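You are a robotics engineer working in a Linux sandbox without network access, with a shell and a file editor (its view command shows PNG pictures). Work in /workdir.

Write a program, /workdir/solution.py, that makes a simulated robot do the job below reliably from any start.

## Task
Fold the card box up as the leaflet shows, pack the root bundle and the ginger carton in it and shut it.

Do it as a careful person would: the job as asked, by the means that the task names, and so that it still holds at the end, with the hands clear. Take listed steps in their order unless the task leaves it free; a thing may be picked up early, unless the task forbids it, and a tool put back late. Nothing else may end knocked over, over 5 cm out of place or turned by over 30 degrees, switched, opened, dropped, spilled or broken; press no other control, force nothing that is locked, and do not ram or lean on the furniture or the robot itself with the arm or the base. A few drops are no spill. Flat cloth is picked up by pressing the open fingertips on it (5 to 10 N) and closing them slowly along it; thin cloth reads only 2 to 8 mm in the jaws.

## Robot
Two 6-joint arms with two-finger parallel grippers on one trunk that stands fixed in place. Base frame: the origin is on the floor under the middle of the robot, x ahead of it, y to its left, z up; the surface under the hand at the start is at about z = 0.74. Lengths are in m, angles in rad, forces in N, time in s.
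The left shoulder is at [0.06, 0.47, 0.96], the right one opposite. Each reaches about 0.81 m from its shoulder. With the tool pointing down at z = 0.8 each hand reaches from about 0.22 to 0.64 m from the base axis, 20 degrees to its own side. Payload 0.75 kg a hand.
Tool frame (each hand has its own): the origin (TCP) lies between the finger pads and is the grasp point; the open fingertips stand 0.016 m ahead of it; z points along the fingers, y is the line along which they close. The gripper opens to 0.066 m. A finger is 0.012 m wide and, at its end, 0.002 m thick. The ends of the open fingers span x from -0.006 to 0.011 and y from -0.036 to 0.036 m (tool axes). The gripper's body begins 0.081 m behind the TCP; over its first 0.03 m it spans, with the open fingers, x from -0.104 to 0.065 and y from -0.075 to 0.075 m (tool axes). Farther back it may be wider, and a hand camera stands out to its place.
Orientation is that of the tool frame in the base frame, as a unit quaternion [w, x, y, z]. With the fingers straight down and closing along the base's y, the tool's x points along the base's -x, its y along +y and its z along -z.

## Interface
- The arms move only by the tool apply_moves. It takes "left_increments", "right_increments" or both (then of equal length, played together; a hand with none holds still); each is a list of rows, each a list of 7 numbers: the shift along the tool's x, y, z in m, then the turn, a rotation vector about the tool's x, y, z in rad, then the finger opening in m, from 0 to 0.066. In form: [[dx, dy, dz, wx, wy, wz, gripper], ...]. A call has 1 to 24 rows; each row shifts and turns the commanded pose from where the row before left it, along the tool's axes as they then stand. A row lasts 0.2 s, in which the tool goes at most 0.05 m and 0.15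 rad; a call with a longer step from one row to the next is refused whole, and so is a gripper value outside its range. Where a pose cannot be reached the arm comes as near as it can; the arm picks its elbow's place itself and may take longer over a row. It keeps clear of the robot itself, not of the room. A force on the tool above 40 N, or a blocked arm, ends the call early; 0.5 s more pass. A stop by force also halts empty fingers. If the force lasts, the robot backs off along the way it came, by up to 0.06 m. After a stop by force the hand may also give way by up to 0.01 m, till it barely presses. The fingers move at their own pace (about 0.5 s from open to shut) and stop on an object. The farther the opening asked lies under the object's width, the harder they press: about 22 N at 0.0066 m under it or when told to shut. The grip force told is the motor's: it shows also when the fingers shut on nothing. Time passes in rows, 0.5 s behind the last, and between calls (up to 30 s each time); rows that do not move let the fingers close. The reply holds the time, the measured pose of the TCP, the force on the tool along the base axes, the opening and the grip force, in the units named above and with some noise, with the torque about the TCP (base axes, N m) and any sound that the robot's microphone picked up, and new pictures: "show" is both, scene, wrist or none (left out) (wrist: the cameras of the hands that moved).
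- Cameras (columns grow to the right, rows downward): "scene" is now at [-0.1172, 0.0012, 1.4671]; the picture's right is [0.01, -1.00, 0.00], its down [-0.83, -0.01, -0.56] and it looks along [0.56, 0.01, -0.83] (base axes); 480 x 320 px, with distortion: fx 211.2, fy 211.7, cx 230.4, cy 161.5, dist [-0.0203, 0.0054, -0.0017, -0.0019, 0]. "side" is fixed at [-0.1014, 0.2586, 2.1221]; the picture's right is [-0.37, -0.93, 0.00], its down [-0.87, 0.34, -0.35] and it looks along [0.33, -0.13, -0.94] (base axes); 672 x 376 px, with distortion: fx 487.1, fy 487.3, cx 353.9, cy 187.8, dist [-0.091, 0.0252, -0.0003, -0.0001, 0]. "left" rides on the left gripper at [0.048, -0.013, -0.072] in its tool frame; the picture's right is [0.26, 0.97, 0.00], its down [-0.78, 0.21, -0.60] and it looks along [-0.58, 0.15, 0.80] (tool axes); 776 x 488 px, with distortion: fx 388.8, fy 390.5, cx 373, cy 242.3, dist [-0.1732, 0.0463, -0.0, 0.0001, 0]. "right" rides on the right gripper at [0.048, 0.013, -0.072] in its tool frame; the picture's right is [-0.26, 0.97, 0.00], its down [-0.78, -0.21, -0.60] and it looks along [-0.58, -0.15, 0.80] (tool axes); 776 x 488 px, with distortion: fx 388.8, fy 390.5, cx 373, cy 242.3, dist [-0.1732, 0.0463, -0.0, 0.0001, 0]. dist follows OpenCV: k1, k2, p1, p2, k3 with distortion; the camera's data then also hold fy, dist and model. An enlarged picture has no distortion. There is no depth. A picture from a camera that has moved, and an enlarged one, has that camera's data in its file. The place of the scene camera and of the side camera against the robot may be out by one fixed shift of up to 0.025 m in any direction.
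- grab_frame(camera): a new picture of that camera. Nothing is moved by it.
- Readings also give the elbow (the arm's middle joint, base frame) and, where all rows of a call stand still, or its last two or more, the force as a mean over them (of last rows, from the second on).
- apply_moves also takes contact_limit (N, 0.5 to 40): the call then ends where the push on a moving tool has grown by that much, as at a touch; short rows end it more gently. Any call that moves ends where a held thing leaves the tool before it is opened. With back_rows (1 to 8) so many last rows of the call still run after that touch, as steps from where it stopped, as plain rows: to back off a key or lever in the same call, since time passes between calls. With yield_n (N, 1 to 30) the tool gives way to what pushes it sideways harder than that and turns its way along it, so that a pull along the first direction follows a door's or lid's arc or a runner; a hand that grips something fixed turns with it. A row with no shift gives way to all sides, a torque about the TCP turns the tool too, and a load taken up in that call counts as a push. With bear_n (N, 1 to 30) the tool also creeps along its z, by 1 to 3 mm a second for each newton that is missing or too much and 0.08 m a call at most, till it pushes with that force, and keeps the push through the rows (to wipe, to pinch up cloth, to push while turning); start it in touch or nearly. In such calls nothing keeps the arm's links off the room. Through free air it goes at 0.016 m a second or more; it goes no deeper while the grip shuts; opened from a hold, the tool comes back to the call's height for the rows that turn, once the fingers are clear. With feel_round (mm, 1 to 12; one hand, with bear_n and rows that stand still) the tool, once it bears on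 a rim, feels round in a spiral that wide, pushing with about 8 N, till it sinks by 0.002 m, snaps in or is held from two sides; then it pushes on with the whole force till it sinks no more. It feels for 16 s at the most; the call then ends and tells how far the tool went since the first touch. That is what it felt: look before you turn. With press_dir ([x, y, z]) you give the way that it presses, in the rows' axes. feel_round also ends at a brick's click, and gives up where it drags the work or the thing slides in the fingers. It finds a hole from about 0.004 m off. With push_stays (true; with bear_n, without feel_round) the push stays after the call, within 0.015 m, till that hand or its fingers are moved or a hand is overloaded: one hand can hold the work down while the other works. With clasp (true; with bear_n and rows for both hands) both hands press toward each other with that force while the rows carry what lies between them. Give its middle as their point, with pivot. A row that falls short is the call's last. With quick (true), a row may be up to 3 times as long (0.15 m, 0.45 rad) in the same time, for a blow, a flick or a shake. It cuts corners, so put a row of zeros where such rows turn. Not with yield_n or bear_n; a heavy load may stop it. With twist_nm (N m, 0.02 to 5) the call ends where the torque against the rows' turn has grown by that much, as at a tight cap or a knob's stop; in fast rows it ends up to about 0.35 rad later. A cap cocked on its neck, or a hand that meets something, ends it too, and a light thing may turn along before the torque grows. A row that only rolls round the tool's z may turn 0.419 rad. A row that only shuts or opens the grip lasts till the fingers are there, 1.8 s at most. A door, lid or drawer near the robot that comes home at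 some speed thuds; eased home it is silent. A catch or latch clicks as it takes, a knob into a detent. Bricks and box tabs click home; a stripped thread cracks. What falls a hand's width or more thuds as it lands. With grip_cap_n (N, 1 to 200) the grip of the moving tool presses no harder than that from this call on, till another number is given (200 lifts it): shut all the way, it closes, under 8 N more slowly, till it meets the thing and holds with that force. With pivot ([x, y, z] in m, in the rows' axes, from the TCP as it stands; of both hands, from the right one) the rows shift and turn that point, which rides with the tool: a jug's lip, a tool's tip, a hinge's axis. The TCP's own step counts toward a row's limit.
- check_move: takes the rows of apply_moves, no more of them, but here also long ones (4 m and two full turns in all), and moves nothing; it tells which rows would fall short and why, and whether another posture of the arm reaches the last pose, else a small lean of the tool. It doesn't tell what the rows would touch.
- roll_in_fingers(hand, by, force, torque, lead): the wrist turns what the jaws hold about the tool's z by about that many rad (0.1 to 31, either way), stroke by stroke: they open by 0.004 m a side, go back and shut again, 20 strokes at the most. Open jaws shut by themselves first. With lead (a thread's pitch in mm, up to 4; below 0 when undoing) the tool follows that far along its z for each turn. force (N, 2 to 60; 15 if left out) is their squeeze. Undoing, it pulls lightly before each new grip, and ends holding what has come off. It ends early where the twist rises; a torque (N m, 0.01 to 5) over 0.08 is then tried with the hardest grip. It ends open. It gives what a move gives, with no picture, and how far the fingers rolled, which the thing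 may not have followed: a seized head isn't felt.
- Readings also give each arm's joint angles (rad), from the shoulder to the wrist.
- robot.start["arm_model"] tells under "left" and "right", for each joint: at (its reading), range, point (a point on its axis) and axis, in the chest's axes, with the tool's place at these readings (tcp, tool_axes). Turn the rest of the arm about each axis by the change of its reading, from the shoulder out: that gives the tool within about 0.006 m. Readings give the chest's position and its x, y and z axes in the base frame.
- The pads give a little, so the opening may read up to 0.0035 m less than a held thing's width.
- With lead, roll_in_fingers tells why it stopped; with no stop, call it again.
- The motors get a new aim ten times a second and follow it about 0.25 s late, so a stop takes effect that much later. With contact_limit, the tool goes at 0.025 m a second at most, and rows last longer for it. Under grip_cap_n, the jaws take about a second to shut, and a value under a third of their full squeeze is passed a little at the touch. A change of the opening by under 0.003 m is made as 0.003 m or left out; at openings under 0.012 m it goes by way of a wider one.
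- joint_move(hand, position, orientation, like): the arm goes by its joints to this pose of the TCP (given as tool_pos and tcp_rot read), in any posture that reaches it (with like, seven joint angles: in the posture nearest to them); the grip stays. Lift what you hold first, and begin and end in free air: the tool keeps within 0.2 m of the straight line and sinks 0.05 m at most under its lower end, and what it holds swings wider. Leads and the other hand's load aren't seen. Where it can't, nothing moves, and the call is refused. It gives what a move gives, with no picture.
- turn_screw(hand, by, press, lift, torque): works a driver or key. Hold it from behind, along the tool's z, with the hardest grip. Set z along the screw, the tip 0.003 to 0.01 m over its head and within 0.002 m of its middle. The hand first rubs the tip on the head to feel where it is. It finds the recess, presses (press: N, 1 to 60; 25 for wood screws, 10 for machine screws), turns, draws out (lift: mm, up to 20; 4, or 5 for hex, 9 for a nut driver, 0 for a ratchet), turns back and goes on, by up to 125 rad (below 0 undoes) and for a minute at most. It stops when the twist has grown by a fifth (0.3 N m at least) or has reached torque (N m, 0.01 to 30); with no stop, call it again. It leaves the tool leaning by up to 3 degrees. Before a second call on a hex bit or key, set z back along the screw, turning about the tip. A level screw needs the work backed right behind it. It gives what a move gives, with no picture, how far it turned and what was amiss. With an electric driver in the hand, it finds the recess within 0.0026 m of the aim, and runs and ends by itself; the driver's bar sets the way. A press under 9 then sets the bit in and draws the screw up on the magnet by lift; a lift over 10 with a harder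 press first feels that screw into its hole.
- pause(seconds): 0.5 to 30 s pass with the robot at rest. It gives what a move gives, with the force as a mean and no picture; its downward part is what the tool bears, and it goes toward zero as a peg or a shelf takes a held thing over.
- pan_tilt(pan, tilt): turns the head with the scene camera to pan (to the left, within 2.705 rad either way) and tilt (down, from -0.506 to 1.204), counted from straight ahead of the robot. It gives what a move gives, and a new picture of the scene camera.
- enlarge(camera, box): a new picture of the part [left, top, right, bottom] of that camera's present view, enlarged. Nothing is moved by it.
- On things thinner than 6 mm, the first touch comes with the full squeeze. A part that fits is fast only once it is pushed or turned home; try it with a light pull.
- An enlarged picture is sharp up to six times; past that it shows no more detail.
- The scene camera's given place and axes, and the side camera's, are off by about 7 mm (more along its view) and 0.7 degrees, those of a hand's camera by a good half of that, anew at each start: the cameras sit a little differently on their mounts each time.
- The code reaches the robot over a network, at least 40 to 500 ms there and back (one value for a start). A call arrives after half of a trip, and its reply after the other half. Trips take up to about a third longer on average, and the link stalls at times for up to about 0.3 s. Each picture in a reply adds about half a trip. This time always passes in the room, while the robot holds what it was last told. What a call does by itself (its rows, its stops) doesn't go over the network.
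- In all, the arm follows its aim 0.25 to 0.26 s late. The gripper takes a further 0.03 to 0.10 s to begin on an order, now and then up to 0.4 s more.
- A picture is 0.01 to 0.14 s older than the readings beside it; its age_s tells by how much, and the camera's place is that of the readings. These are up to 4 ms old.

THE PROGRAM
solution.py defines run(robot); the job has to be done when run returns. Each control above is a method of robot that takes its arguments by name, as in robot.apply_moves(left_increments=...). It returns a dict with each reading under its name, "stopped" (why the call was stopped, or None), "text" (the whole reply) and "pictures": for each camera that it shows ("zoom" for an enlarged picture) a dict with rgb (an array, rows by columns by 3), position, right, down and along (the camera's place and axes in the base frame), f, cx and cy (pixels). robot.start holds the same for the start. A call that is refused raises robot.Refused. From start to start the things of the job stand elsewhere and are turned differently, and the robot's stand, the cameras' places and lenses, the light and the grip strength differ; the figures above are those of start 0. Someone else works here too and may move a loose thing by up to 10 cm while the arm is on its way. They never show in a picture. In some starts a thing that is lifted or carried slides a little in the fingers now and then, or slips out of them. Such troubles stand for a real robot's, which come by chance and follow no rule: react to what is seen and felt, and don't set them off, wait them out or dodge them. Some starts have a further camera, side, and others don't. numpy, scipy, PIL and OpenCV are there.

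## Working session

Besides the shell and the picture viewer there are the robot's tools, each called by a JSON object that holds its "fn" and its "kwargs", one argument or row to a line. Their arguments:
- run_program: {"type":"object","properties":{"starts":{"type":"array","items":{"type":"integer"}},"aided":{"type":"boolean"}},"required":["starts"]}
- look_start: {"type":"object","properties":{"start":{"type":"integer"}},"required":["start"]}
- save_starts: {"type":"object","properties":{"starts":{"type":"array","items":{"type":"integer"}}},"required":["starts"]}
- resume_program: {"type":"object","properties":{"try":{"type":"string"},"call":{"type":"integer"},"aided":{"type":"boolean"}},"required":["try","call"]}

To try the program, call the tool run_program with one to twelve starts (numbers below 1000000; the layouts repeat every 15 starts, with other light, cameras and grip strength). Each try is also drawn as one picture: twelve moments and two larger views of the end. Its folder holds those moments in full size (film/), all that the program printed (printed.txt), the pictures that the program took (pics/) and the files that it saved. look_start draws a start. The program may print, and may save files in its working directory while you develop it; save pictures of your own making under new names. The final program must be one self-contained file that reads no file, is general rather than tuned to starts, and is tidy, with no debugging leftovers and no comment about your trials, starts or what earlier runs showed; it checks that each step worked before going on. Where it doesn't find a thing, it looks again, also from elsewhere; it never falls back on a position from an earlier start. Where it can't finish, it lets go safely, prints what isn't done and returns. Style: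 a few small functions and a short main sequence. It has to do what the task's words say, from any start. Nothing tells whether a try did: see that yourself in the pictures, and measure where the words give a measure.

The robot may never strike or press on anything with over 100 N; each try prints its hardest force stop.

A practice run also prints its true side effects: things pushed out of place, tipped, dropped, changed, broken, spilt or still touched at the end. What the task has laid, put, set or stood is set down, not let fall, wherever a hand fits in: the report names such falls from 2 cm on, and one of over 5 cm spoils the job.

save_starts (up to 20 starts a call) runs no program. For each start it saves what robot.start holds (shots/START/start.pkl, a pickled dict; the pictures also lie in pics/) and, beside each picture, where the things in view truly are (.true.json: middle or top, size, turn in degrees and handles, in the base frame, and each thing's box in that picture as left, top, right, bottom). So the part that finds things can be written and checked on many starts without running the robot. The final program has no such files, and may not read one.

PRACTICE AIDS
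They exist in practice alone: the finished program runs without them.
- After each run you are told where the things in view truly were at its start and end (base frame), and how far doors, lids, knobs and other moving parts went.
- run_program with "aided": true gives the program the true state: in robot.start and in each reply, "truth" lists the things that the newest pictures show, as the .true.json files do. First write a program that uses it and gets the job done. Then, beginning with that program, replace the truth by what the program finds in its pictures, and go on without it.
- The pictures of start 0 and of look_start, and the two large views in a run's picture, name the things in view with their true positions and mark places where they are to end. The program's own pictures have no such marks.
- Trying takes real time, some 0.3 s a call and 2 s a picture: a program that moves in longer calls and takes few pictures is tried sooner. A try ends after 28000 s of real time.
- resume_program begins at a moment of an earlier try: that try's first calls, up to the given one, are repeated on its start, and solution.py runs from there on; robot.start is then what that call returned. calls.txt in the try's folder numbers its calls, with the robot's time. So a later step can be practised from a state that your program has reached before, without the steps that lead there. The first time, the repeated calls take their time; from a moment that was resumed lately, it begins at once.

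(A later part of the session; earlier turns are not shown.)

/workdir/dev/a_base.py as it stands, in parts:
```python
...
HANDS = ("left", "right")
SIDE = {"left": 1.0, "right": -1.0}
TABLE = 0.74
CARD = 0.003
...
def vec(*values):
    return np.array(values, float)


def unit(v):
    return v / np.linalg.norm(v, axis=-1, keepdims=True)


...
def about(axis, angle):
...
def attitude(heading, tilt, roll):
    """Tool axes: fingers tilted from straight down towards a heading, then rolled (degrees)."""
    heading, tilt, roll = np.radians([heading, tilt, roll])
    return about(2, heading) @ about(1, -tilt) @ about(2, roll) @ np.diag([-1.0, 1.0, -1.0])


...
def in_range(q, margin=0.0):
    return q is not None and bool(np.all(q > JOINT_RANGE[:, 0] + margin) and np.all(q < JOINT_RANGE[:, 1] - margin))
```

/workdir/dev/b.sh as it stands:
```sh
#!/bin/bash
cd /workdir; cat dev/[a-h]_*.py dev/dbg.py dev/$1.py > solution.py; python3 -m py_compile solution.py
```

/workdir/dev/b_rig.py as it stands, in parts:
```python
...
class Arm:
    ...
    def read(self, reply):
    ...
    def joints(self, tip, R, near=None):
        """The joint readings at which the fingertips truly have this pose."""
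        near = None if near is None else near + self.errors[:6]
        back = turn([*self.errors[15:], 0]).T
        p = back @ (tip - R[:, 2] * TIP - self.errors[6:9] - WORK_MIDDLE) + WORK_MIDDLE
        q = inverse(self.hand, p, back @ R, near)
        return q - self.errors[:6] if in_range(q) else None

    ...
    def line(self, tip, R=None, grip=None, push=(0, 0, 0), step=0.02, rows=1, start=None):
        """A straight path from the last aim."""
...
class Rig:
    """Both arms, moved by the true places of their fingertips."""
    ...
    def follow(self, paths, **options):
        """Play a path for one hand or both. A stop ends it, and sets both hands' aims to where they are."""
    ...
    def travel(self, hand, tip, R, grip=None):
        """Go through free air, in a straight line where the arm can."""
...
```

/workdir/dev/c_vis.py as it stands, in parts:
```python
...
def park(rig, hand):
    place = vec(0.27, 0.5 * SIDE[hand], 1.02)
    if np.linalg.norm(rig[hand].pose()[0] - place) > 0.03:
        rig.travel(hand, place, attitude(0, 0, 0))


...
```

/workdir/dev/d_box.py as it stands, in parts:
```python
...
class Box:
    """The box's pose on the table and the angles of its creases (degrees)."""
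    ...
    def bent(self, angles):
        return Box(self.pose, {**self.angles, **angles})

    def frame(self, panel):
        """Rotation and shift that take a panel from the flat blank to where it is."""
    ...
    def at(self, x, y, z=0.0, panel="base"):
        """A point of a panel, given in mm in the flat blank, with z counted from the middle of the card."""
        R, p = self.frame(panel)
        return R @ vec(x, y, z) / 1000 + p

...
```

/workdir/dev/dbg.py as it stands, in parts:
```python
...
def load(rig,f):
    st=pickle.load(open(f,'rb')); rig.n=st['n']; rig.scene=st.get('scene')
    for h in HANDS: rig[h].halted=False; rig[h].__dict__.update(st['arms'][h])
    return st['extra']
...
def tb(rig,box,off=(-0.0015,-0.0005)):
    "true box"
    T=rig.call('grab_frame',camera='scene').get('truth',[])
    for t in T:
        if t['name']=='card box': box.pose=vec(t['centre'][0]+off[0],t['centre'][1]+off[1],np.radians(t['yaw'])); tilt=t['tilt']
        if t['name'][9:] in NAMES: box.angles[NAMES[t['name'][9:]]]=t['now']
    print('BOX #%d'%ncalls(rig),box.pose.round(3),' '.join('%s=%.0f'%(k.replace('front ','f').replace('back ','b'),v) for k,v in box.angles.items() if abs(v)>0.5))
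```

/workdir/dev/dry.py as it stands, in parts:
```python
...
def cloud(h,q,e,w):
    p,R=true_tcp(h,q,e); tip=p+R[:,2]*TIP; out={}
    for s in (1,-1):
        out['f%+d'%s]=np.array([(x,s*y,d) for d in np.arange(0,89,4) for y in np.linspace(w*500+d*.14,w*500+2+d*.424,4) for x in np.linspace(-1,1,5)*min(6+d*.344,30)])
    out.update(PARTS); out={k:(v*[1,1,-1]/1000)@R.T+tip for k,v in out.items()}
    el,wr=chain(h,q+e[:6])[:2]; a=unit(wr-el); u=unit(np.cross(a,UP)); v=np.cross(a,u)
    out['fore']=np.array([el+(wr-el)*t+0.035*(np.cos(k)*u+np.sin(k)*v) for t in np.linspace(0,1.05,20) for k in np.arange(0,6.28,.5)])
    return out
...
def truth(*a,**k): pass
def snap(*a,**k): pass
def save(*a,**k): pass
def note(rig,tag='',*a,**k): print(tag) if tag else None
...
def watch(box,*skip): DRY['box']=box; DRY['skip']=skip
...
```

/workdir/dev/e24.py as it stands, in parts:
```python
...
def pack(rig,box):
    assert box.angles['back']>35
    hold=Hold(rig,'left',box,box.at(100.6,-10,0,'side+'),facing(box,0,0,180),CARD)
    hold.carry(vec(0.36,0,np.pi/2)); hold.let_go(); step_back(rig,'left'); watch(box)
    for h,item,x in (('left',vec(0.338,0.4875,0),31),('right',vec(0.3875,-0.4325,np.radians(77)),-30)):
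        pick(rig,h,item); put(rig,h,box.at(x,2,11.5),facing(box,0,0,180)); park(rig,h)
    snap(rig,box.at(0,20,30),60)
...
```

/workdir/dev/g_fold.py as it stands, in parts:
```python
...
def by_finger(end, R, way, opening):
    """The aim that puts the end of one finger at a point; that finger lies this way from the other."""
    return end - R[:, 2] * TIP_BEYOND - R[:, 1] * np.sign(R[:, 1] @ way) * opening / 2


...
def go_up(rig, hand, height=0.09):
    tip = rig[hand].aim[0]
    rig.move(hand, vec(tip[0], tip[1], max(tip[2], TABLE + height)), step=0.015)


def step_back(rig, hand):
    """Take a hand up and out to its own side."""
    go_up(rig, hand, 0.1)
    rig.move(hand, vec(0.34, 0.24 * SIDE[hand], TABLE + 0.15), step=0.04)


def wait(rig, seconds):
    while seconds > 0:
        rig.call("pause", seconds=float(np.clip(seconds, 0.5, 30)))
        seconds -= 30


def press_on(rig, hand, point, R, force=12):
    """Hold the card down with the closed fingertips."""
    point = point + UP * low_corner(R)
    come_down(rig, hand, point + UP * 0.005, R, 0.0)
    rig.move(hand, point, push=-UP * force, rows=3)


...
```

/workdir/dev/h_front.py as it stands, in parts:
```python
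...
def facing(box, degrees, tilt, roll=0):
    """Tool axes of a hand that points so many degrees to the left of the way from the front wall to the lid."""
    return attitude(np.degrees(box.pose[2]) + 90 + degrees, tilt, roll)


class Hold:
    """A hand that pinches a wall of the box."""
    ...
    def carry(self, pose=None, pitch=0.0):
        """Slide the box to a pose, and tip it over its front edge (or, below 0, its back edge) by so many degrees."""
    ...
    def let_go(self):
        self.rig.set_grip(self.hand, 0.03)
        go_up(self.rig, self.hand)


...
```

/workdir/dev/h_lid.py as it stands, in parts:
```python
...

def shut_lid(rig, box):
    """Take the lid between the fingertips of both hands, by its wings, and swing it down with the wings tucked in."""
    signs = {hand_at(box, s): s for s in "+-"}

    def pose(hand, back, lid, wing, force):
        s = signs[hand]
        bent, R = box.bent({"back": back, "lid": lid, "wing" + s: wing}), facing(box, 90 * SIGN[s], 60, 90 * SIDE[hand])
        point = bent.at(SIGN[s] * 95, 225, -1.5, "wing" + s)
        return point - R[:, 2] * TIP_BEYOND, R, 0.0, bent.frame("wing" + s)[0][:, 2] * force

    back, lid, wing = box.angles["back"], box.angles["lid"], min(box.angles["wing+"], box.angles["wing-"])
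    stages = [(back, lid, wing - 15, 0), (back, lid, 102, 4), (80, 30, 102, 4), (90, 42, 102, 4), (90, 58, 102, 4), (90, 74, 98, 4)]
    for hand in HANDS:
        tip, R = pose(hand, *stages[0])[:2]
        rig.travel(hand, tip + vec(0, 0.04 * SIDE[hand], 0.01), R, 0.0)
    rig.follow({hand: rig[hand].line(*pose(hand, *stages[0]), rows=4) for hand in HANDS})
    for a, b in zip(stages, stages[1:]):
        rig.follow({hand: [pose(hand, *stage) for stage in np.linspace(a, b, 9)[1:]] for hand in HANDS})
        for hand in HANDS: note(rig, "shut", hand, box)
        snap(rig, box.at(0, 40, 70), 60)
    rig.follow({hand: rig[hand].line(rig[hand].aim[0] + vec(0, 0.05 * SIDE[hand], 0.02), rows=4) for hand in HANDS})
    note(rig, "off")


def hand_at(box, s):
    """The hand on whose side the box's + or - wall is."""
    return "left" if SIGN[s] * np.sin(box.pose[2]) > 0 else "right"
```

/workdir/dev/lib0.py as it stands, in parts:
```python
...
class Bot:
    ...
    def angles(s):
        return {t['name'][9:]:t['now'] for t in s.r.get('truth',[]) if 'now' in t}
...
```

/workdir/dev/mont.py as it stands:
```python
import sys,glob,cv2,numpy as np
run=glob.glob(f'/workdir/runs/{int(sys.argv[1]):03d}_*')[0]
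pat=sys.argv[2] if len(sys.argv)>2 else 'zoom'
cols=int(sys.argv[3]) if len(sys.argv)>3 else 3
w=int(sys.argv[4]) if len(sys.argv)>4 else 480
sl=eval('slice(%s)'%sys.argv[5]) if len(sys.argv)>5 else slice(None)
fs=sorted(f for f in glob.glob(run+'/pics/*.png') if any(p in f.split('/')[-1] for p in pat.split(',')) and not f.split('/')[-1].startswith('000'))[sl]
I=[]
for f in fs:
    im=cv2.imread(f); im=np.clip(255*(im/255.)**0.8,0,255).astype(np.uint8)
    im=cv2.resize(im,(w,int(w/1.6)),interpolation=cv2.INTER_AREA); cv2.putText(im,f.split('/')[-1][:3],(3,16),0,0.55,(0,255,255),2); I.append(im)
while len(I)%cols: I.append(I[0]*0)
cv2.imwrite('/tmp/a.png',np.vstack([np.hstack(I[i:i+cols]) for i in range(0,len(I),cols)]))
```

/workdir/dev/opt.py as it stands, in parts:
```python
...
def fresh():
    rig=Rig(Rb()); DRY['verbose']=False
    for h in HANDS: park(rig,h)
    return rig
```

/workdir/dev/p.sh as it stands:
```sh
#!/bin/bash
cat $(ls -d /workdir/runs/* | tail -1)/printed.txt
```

{"fn": "resume_program", "kwargs": {
  "try": "027_start8",
  "call": 152,
  "aided": true
}}

```text
start 8: the program ran to its end; ended at 1010 s after 286 calls; force stops 0; side effects: none; picture: runs/043_start8/film.png
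truly, at the start (base frame, m): card box middle [0.403, 0.006, 0.741], turned -164.0 degrees; root bundle middle [0.356, 0.323, 0.751], turned -51.0 degrees; card box inside top [0.403, 0.004, 0.743], turned -164.0 degrees; ginger carton middle [0.389, -0.432, 0.75], turned 77.0 degrees; card box right front ear middle [0.278, 0.077, 0.741], turned to -0.0 degrees (shut 90.0, open 0.0); card box right back ear middle [0.334, -0.118, 0.741], turned to 0.0 degrees (shut 90.0, open 0.0); card box right lid wing middle [0.371, -0.21, 0.741], turned to 0.0 degrees (shut 90.0, open 0.0); card box front wall middle [0.375, 0.103, 0.741], turned to -0.0 degrees (shut 90.0, open 0.0); card box wall top middle [0.367, 0.129, 0.741], turned to -0.0 degrees (shut 90.0, open 0.0); card box right side middle [0.306, -0.022, 0.741], turned to -0.0 degrees (shut 90.0, open 0.0); card box inner wall middle [0.36, 0.155, 0.741], turned to 0.0 degrees (shut 90.0, open 0.0); card box lid middle [0.457, -0.183, 0.741], turned to 0.0 degrees (shut 90.0, open 0.0); card box back wall middle [0.431, -0.091, 0.741], turned to -0.0 degrees (shut 90.0, open 0.0); card box lid flap middle [0.483, -0.27, 0.741], turned to 0.0 degrees (shut 90.0, open 0.0); card box left front ear middle [0.471, 0.132, 0.741], turned to -0.0 degrees (shut 90.0, open 0.0); card box left side middle [0.5, 0.034, 0.741], turned to -0.0 degrees (shut 90.0, open 0.0)
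truly, at the end (base frame, m): card box middle [0.392, 0.043, 0.741], turned 92.0 degrees; root bundle middle [0.39, 0.078, 0.754], turned 3.0 degrees; card box inside top [0.39, 0.042, 0.743], turned 92.0 degrees; ginger carton middle [0.384, 0.014, 0.753], turned 3.0 degrees; card box right lid wing middle [0.276, 0.126, 0.851], turned to 30.9 degrees (shut 90.0, open 0.0)
truly, parts that move: card box right front ear turns from 90 (shut) to 0 (open) degrees: -0 at the start, -13.4 to 145.9 on the way, 89.7 at the end; card box right back ear turns from 90 (shut) to 0 (open) degrees: 0 at the start, -11.5 to 148.1 on the way, 88.6 at the end; card box right lid wing turns from 90 (shut) to 0 (open) degrees: 0 at the start, 0 to 104.4 on the way, 30.9 at the end; card box front wall turns from 90 (shut) to 0 (open) degrees: -0 at the start, -0 to 90.5 on the way, 89.4 at the end; card box wall top turns from 90 (shut) to 0 (open) degrees: -0 at the start, -0.1 to 97 on the way, 84.2 at the end; card box right side turns from 90 (shut) to 0 (open) degrees: -0 at the start, -0 to 90.4 on the way, 88.9 at the end; card box inner wall turns from 90 (shut) to 0 (open) degrees: 0 at the start, 0 to 109.3 on the way, 94.9 at the end; card box lid turns from 90 (shut) to 0 (open) degrees: 0 at the start, -0.3 to 73 on the way, 35.7 at the end
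w=-0
sweep #339 r err [-0.1  0.5 -4.2] F [ 9. 12.  9.] w 65.8 lf=154
free #343  lf=96
BOX #351 [0.348 0.174 3.142] front=90 top=80 inner=99 flap=95 side+=90 fear+=88 bear+=88 wing+=57 side-=88 fear-=90 bear-=88 wing-=57
CHECKPOINT flap call 351
pinched #354 l err [ 0.5 -0.2  1.8] F [-0. -1.  8.] w 1.9 
carried #355 l err [ 0.2 -2.   1.9] F [  9. -18.   4.] w 1.9 
carried #356 l err [ 0.2 -0.1 -0.6] F [-10.  19.  -5.] w 1.9 bw=-1
under #359 r err [-1.6  0.7 -0.3] F [9. 6. 8.] w 66.0 
carried #360 l err [-0.1 -0.1  2.3] F [  8. -19.   4.] w 1.9 lid=2 bw=2
held #365 l err [ 1.4 -2.2 -2.1] F [ 5.  1. 16.] w 0.0 rs=90
back #366 r err [-0.1  0.8  0.3] F [ 2.  3. -9.] w 66.0 lid=12 bw=41
back #367 r err [-2.1  1.4 -3.1] F [12. 15. -0.] w 66.0 lid=11 rbe=89 bw=87
back #368 r err [ 1.   0.2 -4.4] F [12. 18.  2.] w 66.0 lid=36 bw=90
BOX #378 [ 0.36   0.094 -3.124] front=90 top=80 inner=99 back=52 lid=16 flap=95 side+=90 fear+=88 bear+=88 wing+=57 side-=88 fear-=90 bear-=88 wing-=57
CHECKPOINT back call 378
pinched #381 l err [ 0.5  0.  -0.2] F [ 0. -1.  6.] w 1.9 rbe=89 bw=46 lbe=88 lid=18
carried #383 l err [1.7 0.4 0.4] F [16. 14.  3.] w 1.9 
picked w 0.048 #390  
down w 0.048 #394  
picked w 0.048 #401  
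down w 0.048 #405  ls=89 bw=45
BOX #411 [ 0.362 -0.005  1.571] front=90 top=80 inner=99 back=52 lid=16 flap=95 side+=90 fear+=88 bear+=88 wing+=57 side-=88 fear-=90 bear-=88 wing-=57
CHECKPOINT pack call 411
shut #416 l err [-1.3  3.1  3.4] F [11.  6.  6.] w 0.0 lid=20 bw=61
shut #416 r err [2.2 0.3 0.7] F [-11.   7.   1.] w 0.0 
shut #418 l err [-4.3  5.5  1. ] F [ 7. 12.  4.] w 0.0 lid=28 rbe=90 lbe=90 bw=90
shut #418 r err [2.4 2.6 1.4] F [-8. 11.  4.] w 0.0 
shut #420 l err [-3.9  4.5  5.1] F [ 9. 12.  8.] w 0.0 llw=48 rlw=50 lid=48 ls=89 rbe=91 lbe=91
shut #420 r err [4.2 2.1 3.7] F [-7. 13.  7.] w 0.0 
shut #422 l err [-5.1  3.9  5.3] F [ 7. 12.  8.] w 0.0 llw=19 rlw=20 rs=88 lid=65 rbe=102 lbe=98 lfe=90
shut #422 r err [5.4 0.7 5.5] F [-8. 12.  9.] w 0.0 
shut #424 l err [-9.7 -0.5 20.8] F [11. 16. 20.] w 0.0 llw=9 rlw=9 lid=73 lf=95 rbe=100 wt=83 iw=96
shut #424 r err [ 8.6 -2.  20.6] F [-16.  18.  23.] w 0.0 
off #426  rlw=11 llw=11 lid=72 rbe=94 wt=84 iw=95 lbe=94
pressed #431 r err [ -5.6   5.1 -14.6] F [ 0. -2.  5.] w 0.0 lbe=88 bw=46 rfe=90 rbe=89 llw=26 lid=36
free #435  rlw=31
BOX #438 [0.39  0.042 1.606] front=90 top=80 inner=99 back=52 lid=16 flap=95 side+=90 fear+=88 bear+=88 wing+=31 side-=88 fear-=90 bear-=88 wing-=57
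CHECKPOINT shut call 438
```

```bash
cd /workdir; dev/p.sh | grep -E "BOX|CHECK|squeez|seat|TEXT|^back|ear|free" | cut -c1-190
```

```text
BOX #163 [ 0.362 -0.005 -1.606] side+=87 side-=88
BOX #173 [ 0.334 -0.    -1.571] side+=87 side-=88
ear #180 r err [-1.4 -1.1 -1.3] F [ 15. -17.   2.] w 2.0 rbe=148 rs=89
free #184  rbe=89 rs=87
ear #195 l err [-0.4  2.2 -1.1] F [-15. -17.   1.] w 1.9 lbe=148 ls=89
free #199  lbe=88
ear #211 r err [-3.3 -5.2 -0.3] F [16. -9.  5.] w 2.0 rfe=146 rs=89
free #215  rfe=83 rs=87
ear #227 l err [ 0.8 -1.7  2.9] F [-15.  -9.   4.] w 1.9 lfe=150 bw=1
free #231  bw=-0 lfe=85 ls=89
BOX #238 [ 0.332 -0.    -1.553] side+=87 fear+=88 bear+=88 side-=88 fear-=88 bear-=88
CHECKPOINT ears call 238
squeezed #265 l err [-2.  -0.5 -0.5] F [ 3. -6.  8.] w 8.3 iw=109 fw=90 wt=71 rs=89 rbe=88 lbe=87
seat #267 l err [-0.4  0.3  2.7] F [  9. -10.  28.] w 8.5 iw=101 wt=79
   TEXT 268 heard: click, click
seat #268 l err [-0.7  0.2  1.8] F [ 4. -4. 28.] w 8.3 iw=100 wt=80
BOX #273 [0.364 0.05  3.142] front=90 top=82 inner=98 side+=87 fear+=88 bear+=88 side-=88 fear-=88 bear-=88
CHECKPOINT front call 273
free #293  llw=53
free #315  rlw=57
BOX #322 [ 0.486 -0.002  1.588] front=90 top=82 inner=98 side+=87 fear+=88 bear+=88 wing+=57 side-=88 fear-=88 bear-=88 wing-=57
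CHECKPOINT wings call 322
free #343  lf=96
BOX #351 [0.348 0.174 3.142] front=90 top=80 inner=99 flap=95 side+=90 fear+=88 bear+=88 wing+=57 side-=88 fear-=90 bear-=88 wing-=57
CHECKPOINT flap call 351
back #366 r err [-0.1  0.8  0.3] F [ 2.  3. -9.] w 66.0 lid=12 bw=41
back #367 r err [-2.1  1.4 -3.1] F [12. 15. -0.] w 66.0 lid=11 rbe=89 bw=87
back #368 r err [ 1.   0.2 -4.4] F [12. 18.  2.] w 66.0 lid=36 bw=90
BOX #378 [ 0.36   0.094 -3.124] front=90 top=80 inner=99 back=52 lid=16 flap=95 side+=90 fear+=88 bear+=88 wing+=57 side-=88 fear-=90 bear-=88 wing-=57
CHECKPOINT back call 378
BOX #411 [ 0.362 -0.005  1.571] front=90 top=80 inner=99 back=52 lid=16 flap=95 side+=90 fear+=88 bear+=88 wing+=57 side-=88 fear-=90 bear-=88 wing-=57
CHECKPOINT pack call 411
free #435  rlw=31
BOX #438 [0.39  0.042 1.606] front=90 top=80 inner=99 back=52 lid=16 flap=95 side+=90 fear+=88 bear+=88 wing+=31 side-=88 fear-=90 bear-=88 wing-=57
CHECKPOINT shut call 438
```

```bash
cd /workdir; python3 dev/mont.py 43 zoom 4 400
```

```text
(no output)
```

View /tmp/a.png

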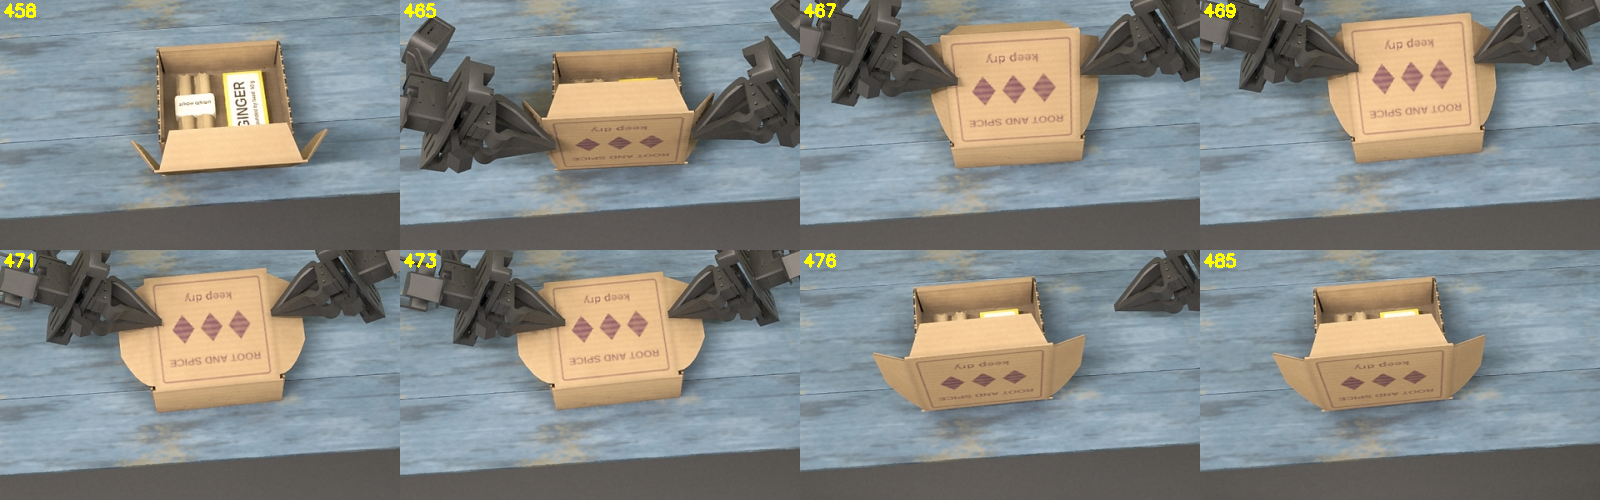

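```bash
cd /workdir/dev; python3 - <<'EOF'
p='/workdir/dev/h_lid.py'; s=open(p).read()
a=s.index('def shut_lid'); b=s.index('def hand_at')
s=s[:a]+'''def shut_lid(rig, box):
    """Each hand takes a corner of the lid, one finger behind it and one on the wing, and swings it down."""
    def pose(hand, back, lid, x, inward, forward):
        k, axes = SIDE[hand], box.bent({"back": back, "lid": lid}).frame("lid")[0]
        lean = np.radians(np.interp(back + lid, [60, 120, 165], [48, 25, 0]))
        jaws = axes @ vec(k * 0.59, 0, 0.81)
        fingers = unit(axes @ vec(-k * 0.81, -np.tan(lean), 0.59))
        jaws = unit(jaws - fingers * (jaws @ fingers))
        R = np.stack([np.cross(-k * jaws, fingers), -k * jaws, fingers], 1)
        R = R if R[:, 0] @ axes[:, 1] < 0 else R @ about(2, np.pi)
        on_wing = box.bent({"back": back, "lid": lid}).at(k * x, 228, 22, "lid")
        return by_finger(on_wing, R, jaws, 0.029), R, 0.029, axes @ vec(-k * inward, 0, forward)

    back, lid = box.angles["back"], box.angles["lid"]
    stages = [(back - 4, lid, 125, 0, 0), (back - 4, lid, 87, 0, 0), (80, 26, 86, 0.5, 0.5), (88, 29, 71, 4, 0.5),
              (90, 44, 71, 4, 1), (90, 58, 71, 4, 1), (90, 74, 73, 3, 2)]
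    for hand in HANDS:
        rig.travel(hand, *pose(hand, *stages[0])[:3])
    for a, b in zip(stages, stages[1:]):
        rig.follow({hand: [pose(hand, *stage) for stage in np.linspace(a, b, 9)[1:]] for hand in HANDS})
        for hand in HANDS: note(rig, "shut", hand, box)
        snap(rig, box.at(0, 40, 70), 60)
    rig.follow({hand: rig[hand].line(rig[hand].aim[0] + vec(0, 0.05 * SIDE[hand], 0.03), rows=4) for hand in HANDS})
    note(rig, "off")


'''+s[b:]
open(p,'w').write(s)
EOF
cat > e25.py <<'EOF'
def run(robot):
    rig=Rig(robot); d=load(rig,'/workdir/runs/043_start8/pack.pkl'); box=Box(d['pose'],d['angles']); box.angles.update(back=45,lid=18)
    hold=Hold(rig,'left',box,box.at(100.6,-10,0,'side+'),facing(box,180,0),CARD)
    hold.carry(vec(0.395,0,np.pi/2)); hold.let_go(); step_back(rig,'left'); tb(rig,box); save(rig,'ready',pose=box.pose,angles=box.angles)
    shut(rig,box)
def shut(rig,box):
    watch(None); shut_lid(rig,box)
    park(rig,'left'); snap(rig,box.at(0,20,30),60)
    press_on(rig,'right',box.bent(dict(back=90,lid=92)).at(0,240,-1.5,'lid'),facing(box,-70,25,-90),6); note(rig,'pressed','right',box)
    wait(rig,20); go_up(rig,'right'); park(rig,'right'); note(rig,'free'); snap(rig,box.at(0,20,30),60)
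    wait(rig,30); truth(rig)
EOF
python3 dry.py e25 2>&1 | cut -c1-200 | grep -v ^shut
```

```text
pinched
carried
   move l travel<shut_lid: lcam-slab=-2
   move r travel<shut_lid: lcam-slab=-2 rcam-slab=-2
   move lr shut_lid<shut: lcam-slab=-2 rcam-slab=-2
   JOINT JUMP left [-0.08  0.01 -0.04  2.72 -0.5  -2.72]
   JOINT JUMP right [-0.08  0.01 -0.04  2.73 -0.51 -2.72]
   move lr shut_lid<shut: lcam-slab=11 rcam-slab=11 lq5sing=20 rq5sing=24
   move lr shut_lid<shut: lbrk-leaf=2
   move lr shut_lid<shut: lbrk-leaf=2
off
   jump l travel<park: lbrk-leaf=-28 lf+1-leaf=-45 lf-1-leaf=-44 lrail-leaf=6 lq5sing=4
   jump r travel<come_down: rq5sing=9
pressed
free
```

```bash
cd /workdir/dev; cat > /tmp/o3.py <<'EOF'
exec(open('/workdir/dev/opt.py').read())
rig=fresh(); arm=rig['left']
box=Box(vec(0.385,0,np.pi/2)); box.angles.update({k+s:v for s in '+-' for k,v in (('side',90),('front ear',90),('back ear',90),('wing',57))}); box.angles.update(front=90,top=82,inner=98,flap=96)
def fing(w):
    return np.array([(x,s*y,-d) for s in (1,-1) for d in np.arange(8,89,8) for y in (w*500+d*.14,w*500+2+d*.424) for x in np.linspace(-1,1,3)*min(6+d*.344,30)])/1000
for back,lid,x,wing in ((41,18,87,57),(60,22,86,60),(80,26,86,63),(88,29,71,96),(90,44,71,96),(90,58,71,96),(90,74,73,92)):
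    b=box.bent({'back':back,'lid':lid,'wing+':wing}); ax,org=b.frame('lid'); B=b.at(x,228,22,'lid'); out=[]
    WR,Wp=b.frame('wing+')
    for hd in range(-120,-19,10):
        for tilt in range(10,81,10):
            for roll in range(-180,180,15):
                R=attitude(hd,tilt,roll); j=R[:,1]*np.sign(R[:,1]@ax[:,2]); jl=ax.T@j
                if jl[2]<0.55: continue
                op=0.0235/jl[2]
                if not 0.012<=op*jl[0]<=0.028 or abs(op*jl[1])>0.022: continue
                tip=by_finger(B,R,j,op); q=arm.joints(tip,R)
                if not in_range(q,0.2) or q[4]<0.45: continue
                F=fing(op)@R.T+tip; L=(F-org)@ax; W=(F-Wp)@WR
                m=(L[:,0]<0.073)&(L[:,1]>0.125)&(L[:,1]<0.27)&(L[:,2]<0.02); c1=(-L[m,2]).min() if m.any() else 1
                m=(W[:,0]>0.072)&(W[:,0]<0.113)&(W[:,1]>0.15)&(W[:,1]<0.255); c2=(-W[m,2]).min() if m.any() else 1
                if c1<-0.001 or c2<-0.004: continue
                C=cloud('left',q,arm.errors,op); A=np.vstack([v[::3] for v in C.values()])
                env=min(np.maximum(A[:,0]-0.176,A[:,2]-0.833).min(),np.maximum(0.53-A[:,0],0.16-A[:,1]).min(),A[:,2].min()-TABLE,A[:,1].min())
                if env<0.01: continue
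                out.append((hd,tilt,roll,round(op*1e3),round(op*jl[0]*1e3),round(q[4],1),round(q[3],1),round(q[5],1)))
    print(back+lid,len(out),[o[:5] for o in out if o[2]>=-60 and o[2]<=120][::max(1,len(out)//28)])
EOF
python3 /tmp/o3.py | tr -d ' ' | cut -c1-420
```

```text
599[(-50,60,-15,29,15),(-40,50,-30,27,12),(-40,60,-30,27,14),(-40,60,-15,32,21),(-30,50,-30,29,17),(-30,60,-30,30,19)]
8239[(-80,60,30,32,13),(-70,60,15,29,13),(-70,70,30,34,16),(-70,80,30,33,13),(-50,60,-15,28,14),(-50,60,0,31,20),(-50,70,-30,28,12),(-50,70,-15,29,16),(-40,30,-15,29,17),(-40,60,-30,29,15),(-40,60,-15,32,21),(-40,70,-45,32,13),(-40,70,-30,31,17),(-40,70,-15,33,22),(-30,40,-30,29,16),(-30,40,-15,35,26),(-30,50,-30,31,18),(-30,50,-15,36,27),(-30,60,-45,32,14),(-30,60,-30,33,21),(-30,70,-45,36,18)]
10665[(-100,20,45,28,15),(-100,50,60,31,14),(-90,20,45,31,21),(-90,40,45,29,16),(-90,60,60,34,15),(-80,30,30,29,17),(-80,40,30,28,15),(-80,50,30,27,13),(-80,60,45,30,14),(-70,20,30,35,26),(-70,30,30,33,23),(-70,60,45,34,20),(-70,70,45,32,15),(-60,30,0,28,14),(-60,60,15,29,17),(-40,30,-15,32,19),(-40,70,-15,39,27)]
11738[(-100,30,45,27,13),(-90,40,45,28,15),(-90,50,45,27,12),(-80,30,30,29,17),(-80,40,30,28,15),(-80,40,45,32,21),(-80,50,30,27,12),(-80,50,45,30,17),(-80,60,45,28,13),(-70,30,30,33,23),(-70,60,15,27,12),(-70,60,30,28,15),(-70,60,45,31,18),(-70,60,60,37,22),(-70,70,30,27,12),(-70,70,45,29,13),(-70,70,60,34,15),(-40,80,30,36,26),(-40,80,45,37,23)]
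13488[(-120,30,75,29,18),(-100,40,60,29,16),(-90,40,45,29,15),(-90,50,60,29,16),(-80,40,45,31,21),(-80,50,45,29,16),(-80,60,45,27,13),(-70,60,15,30,14),(-70,60,60,31,18),(-70,70,30,27,12),(-70,70,75,32,13),(-60,60,45,32,21),(-60,70,30,29,17),(-60,70,75,35,15),(-40,80,30,34,24)]
14899[(-120,30,90,36,27),(-110,40,75,30,18),(-100,40,75,32,22),(-90,40,75,35,26),(-90,50,75,31,19),(-90,60,90,32,16),(-80,50,30,31,15),(-80,50,75,33,22),(-80,60,60,27,14),(-70,60,30,31,17),(-70,60,75,31,17),(-70,70,45,27,13),(-60,60,45,31,21),(-60,70,15,38,21),(-60,70,60,28,14),(-60,80,45,27,12),(-40,80,45,30,19)]
164100[(-120,40,75,31,16),(-110,40,60,32,15),(-100,30,60,40,26),(-90,40,45,37,20),(-90,50,60,30,17),(-80,50,45,34,19),(-80,50,90,33,21),(-80,60,75,28,14),(-70,60,45,32,18),(-70,60,90,30,14),(-70,70,45,29,14),(-60,60,60,30,19),(-60,70,30,37,22),(-40,60,60,33,22),(-40,70,60,29,17),(-30,70,60,30,17)]
```

```bash
cd /workdir/dev; python3 - <<'EOF'
p='/workdir/dev/h_lid.py'; s=open(p).read()
a=s.index('    def pose(hand, back, lid, x'); b=s.index('    back, lid = box.angles["back"]')
s=s[:a]+'''    def pose(hand, back, lid, x, inward, forward):
        k, bent = SIDE[hand], box.bent({"back": back, "lid": lid})
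        heading, tilt, roll = (np.interp(back + lid, [60, 106, 117, 134, 164], values) for values in (
            [42, 28, 12, 10, 12], [28, 30, 38, 45, 50], [-12, 8, 33, 46, 55]))
        R, axes = facing(box, k * (90 + heading), tilt, k * roll), bent.frame("lid")[0]
        opening = 0.0235 / abs(R[:, 1] @ axes[:, 2])
        if hand == "left" and DEBUG: print(back + lid, np.round(axes.T @ R[:, 1] * opening * 1000), np.round(rig[hand].joints(by_finger(bent.at(k * x, 232, 22, "lid"), R, axes[:, 2], opening), R), 2))
        return (by_finger(bent.at(k * x, 232, 22, "lid"), R, axes[:, 2], opening), R, opening,
                axes @ vec(-k * inward, 0, forward))

'''+s[b:]
s+='\n\nDEBUG = 0\n'
open(p,'w').write(s)
EOF
sed -i 's/vec(0.395,0,np.pi\/2)/vec(0.39,-0.03,np.pi\/2)/' e25.py; sed 's/^def run(robot):/DEBUG=1\ndef run(robot):/' e25.py > e25d.py; python3 dry.py e25d 2>&1 | cut -c1-200 | grep -v ^shut | awk '/^[0-9]/{n++; if(n%4==1)print; next}{print}'
```

```text
pinched
carried
59 [ 16. -11.  24.] [ 1.23  0.09  2.15 -0.38  0.49  0.64]
59.0 [ 16. -11.  24.] [ 1.25  0.14  2.08 -0.38  0.51  0.65]
59.0 [ 16. -11.  24.] [ 1.27  0.19  2.01 -0.37  0.53  0.66]
82.5 [15. -3. 24.] [ 1.09  0.2   1.93 -0.11  0.51  0.32]
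106.0 [17.  5. 24.] [ 0.93  0.29  1.83  0.19  0.51 -0.01]
111.5 [17.  3. 24.] [ 0.87  0.32  1.82  0.47  0.47 -0.21]
117.0 [17.  1. 24.] [ 0.8   0.38  1.78  0.77  0.5  -0.43]
125.5 [18.  1. 24.] [ 0.76  0.42  1.79  0.99  0.48 -0.56]
134.0 [19.  1. 24.] [ 0.72  0.46  1.79  1.21  0.49 -0.71]
141.0 [19.  3. 24.] [ 0.71  0.5   1.79  1.31  0.48 -0.78]
148.0 [20.  5. 24.] [ 0.7   0.53  1.79  1.42  0.48 -0.85]
156.0 [20.  6. 24.] [ 0.69  0.57  1.79  1.55  0.48 -0.95]
164.0 [20.  8. 24.] [ 0.68  0.61  1.8   1.69  0.49 -1.05]
off
pressed
free
```

```bash
cd /workdir/dev; ./b.sh e25
```

```text
(no output)
```

{"fn": "resume_program", "kwargs": {
  "try": "043_start8",
  "call": 411,
  "aided": true
}}

```text
start 8: the program ran to its end; ended at 1022 s after 37 calls; force stops 0; side effects: none; picture: runs/044_start8/film.png
truly, at the start (base frame, m): card box middle [0.403, 0.006, 0.741], turned -164.0 degrees; root bundle middle [0.356, 0.323, 0.751], turned -51.0 degrees; card box inside top [0.403, 0.004, 0.743], turned -164.0 degrees; ginger carton middle [0.389, -0.432, 0.75], turned 77.0 degrees; card box right front ear middle [0.278, 0.077, 0.741], turned to -0.0 degrees (shut 90.0, open 0.0); card box right back ear middle [0.334, -0.118, 0.741], turned to 0.0 degrees (shut 90.0, open 0.0); card box right lid wing middle [0.371, -0.21, 0.741], turned to 0.0 degrees (shut 90.0, open 0.0); card box front wall middle [0.375, 0.103, 0.741], turned to -0.0 degrees (shut 90.0, open 0.0); card box wall top middle [0.367, 0.129, 0.741], turned to -0.0 degrees (shut 90.0, open 0.0); card box right side middle [0.306, -0.022, 0.741], turned to -0.0 degrees (shut 90.0, open 0.0); card box inner wall middle [0.36, 0.155, 0.741], turned to 0.0 degrees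 (shut 90.0, open 0.0); card box lid middle [0.457, -0.183, 0.741], turned to 0.0 degrees (shut 90.0, open 0.0); card box back wall middle [0.431, -0.091, 0.741], turned to -0.0 degrees (shut 90.0, open 0.0); card box lid flap middle [0.483, -0.27, 0.741], turned to 0.0 degrees (shut 90.0, open 0.0); card box left front ear middle [0.471, 0.132, 0.741], turned to -0.0 degrees (shut 90.0, open 0.0); card box left side middle [0.5, 0.034, 0.741], turned to -0.0 degrees (shut 90.0, open 0.0)
truly, at the end (base frame, m): card box middle [0.366, 0.204, 0.741], turned 67.0 degrees; root bundle middle [0.392, 0.234, 0.754], turned -21.0 degrees; card box inside top [0.364, 0.205, 0.743], turned 67.0 degrees; ginger carton middle [0.366, 0.175, 0.753], turned -22.0 degrees; card box right lid wing middle [0.3, 0.328, 0.852], turned to 28.7 degrees (shut 90.0, open 0.0); card box lid flap middle [0.268, 0.246, 0.919], turned to 95.7 degrees (shut 90.0, open 0.0); card box lid middle [0.258, 0.251, 0.848], turned to 35.5 degrees (shut 90.0, open 0.0); card box right side middle [0.396, 0.275, 0.766], turned to 88.6 degrees (shut 90.0, open 0.0); card box back wall middle [0.281, 0.241, 0.759], turned to 47.6 degrees (shut 90.0, open 0.0); card box left lid wing middle [0.231, 0.166, 0.852], turned to 27.4 degrees (shut 90.0, open 0.0); card box left back ear middle [0.278, 0.187, 0.766], turned to 88.2 degrees (shut 90.0, open 0.0); card box wall top middle [0.434, 0.175, 0.79], turned to 80.0 degrees (shut 90.0, open 0.0)
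truly, parts that move: card box right front ear turns from 90 (shut) to 0 (open) degrees: -0 at the start, -13.4 to 145.9 on the way, 89.6 at the end; card box right back ear turns from 90 (shut) to 0 (open) degrees: 0 at the start, -11.5 to 148.1 on the way, 88.5 at the end; card box right lid wing turns from 90 (shut) to 0 (open) degrees: 0 at the start, 0 to 104.4 on the way, 28.7 at the end; card box front wall turns from 90 (shut) to 0 (open) degrees: -0 at the start, -0 to 90.5 on the way, 89.5 at the end; card box wall top turns from 90 (shut) to 0 (open) degrees: -0 at the start, -0.1 to 97 on the way, 80 at the end; card box right side turns from 90 (shut) to 0 (open) degrees: -0 at the start, -0 to 90.4 on the way, 88.6 at the end; card box inner wall turns from 90 (shut) to 0 (open) degrees: 0 at the start, 0 to 109.3 on the way, 99 at the end; card box lid turns from 90 (shut) to 0 (open) degrees: 0 at the start, -0.3 to 72.7 on the way, 35.5 at the end
pinched #414 l err [-0.3  0.8  0.5] F [2. 1. 6.] w 1.9 rs=90 rbe=88 iw=99 wt=80 fw=90 bw=45 lfe=90 lbe=88 ls=89 rlw=56 lid=17 llw=52
carried #415 l err [0.5 1.4 0.7] F [19. 17.  4.] w 1.9 
BOX #420 [ 0.388 -0.03   1.553] front=90 top=80 inner=99 back=45 lid=17 flap=96 side+=90 fear+=88 bear+=88 wing+=56 side-=88 fear-=90 bear-=88 wing-=52
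CHECKPOINT ready call 420
shut #423 l err [ 0.6  0.7 -1.2] F [17.  4.  1.] w 29.9 llw=54 rlw=57 lf=96
shut #423 r err [ 0.1 -2.5  1. ] F [-15.   2.  -0.] w 30.3 
shut #426 l err [ 1.4  2.5 -0.3] F [12. 12. -1.] w 29.8 lid=25 lbe=89 bw=82
shut #426 r err [-1.3 -0.7  0.7] F [-11.  10.  -1.] w 30.1 
shut #428 l err [-3.9  3.9  0.8] F [11. 14.  1.] w 29.8 llw=53 lid=32 rbe=90 lbe=90 bw=90
shut #428 r err [2.3 1.8 0.6] F [-9. 13.  3.] w 30.1 
shut #430 l err [-4.5  4.1  2. ] F [1. 2. 7.] w 29.6 llw=52 rlw=54 lid=46
shut #430 r err [3.3 0.7 1.2] F [-8. 13.  4.] w 29.9 
shut #432 l err [-5.9  1.1  8.5] F [ 8. 11.  9.] w 29.2 llw=34 rlw=35 lid=55 rs=89 rbe=106 lbe=103 bw=91
shut #432 r err [ 4.1 -1.4  6.7] F [-9. 12.  9.] w 29.8 
shut #434 l err [-5.3 -0.5 14.3] F [ 7.  5. 20.] w 31.3 llw=9 rlw=9 lid=73 rbe=105 lbe=104
shut #434 r err [ 3.6 -5.  16.2] F [-4.  3. 19.] w 31.5 
off #436  rlw=19 lid=65 rbe=90 llw=19 bw=90 lbe=90
pressed #441 r err [ -4.3   1.8 -12.3] F [ 4. -6.  5.] w 0.0 rlw=29 lbe=88 llw=27 lid=36 bw=48
free #445  rbe=88
 #448 t None {'rlw': 28.7, 'lf': 95.7, 'lid': 35.5, 'rbe': 88.5, 'rs': 88.6, 'bw': 47.6, 'llw': 27.4, 'lbe': 88.2, 'wt': 80.0} [([0.366, 0.204, 0.741], 67.0, 0)]
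```

```bash
cd /workdir; python3 dev/mont.py 44 zoom 4 400
```

```text
(no output)
```

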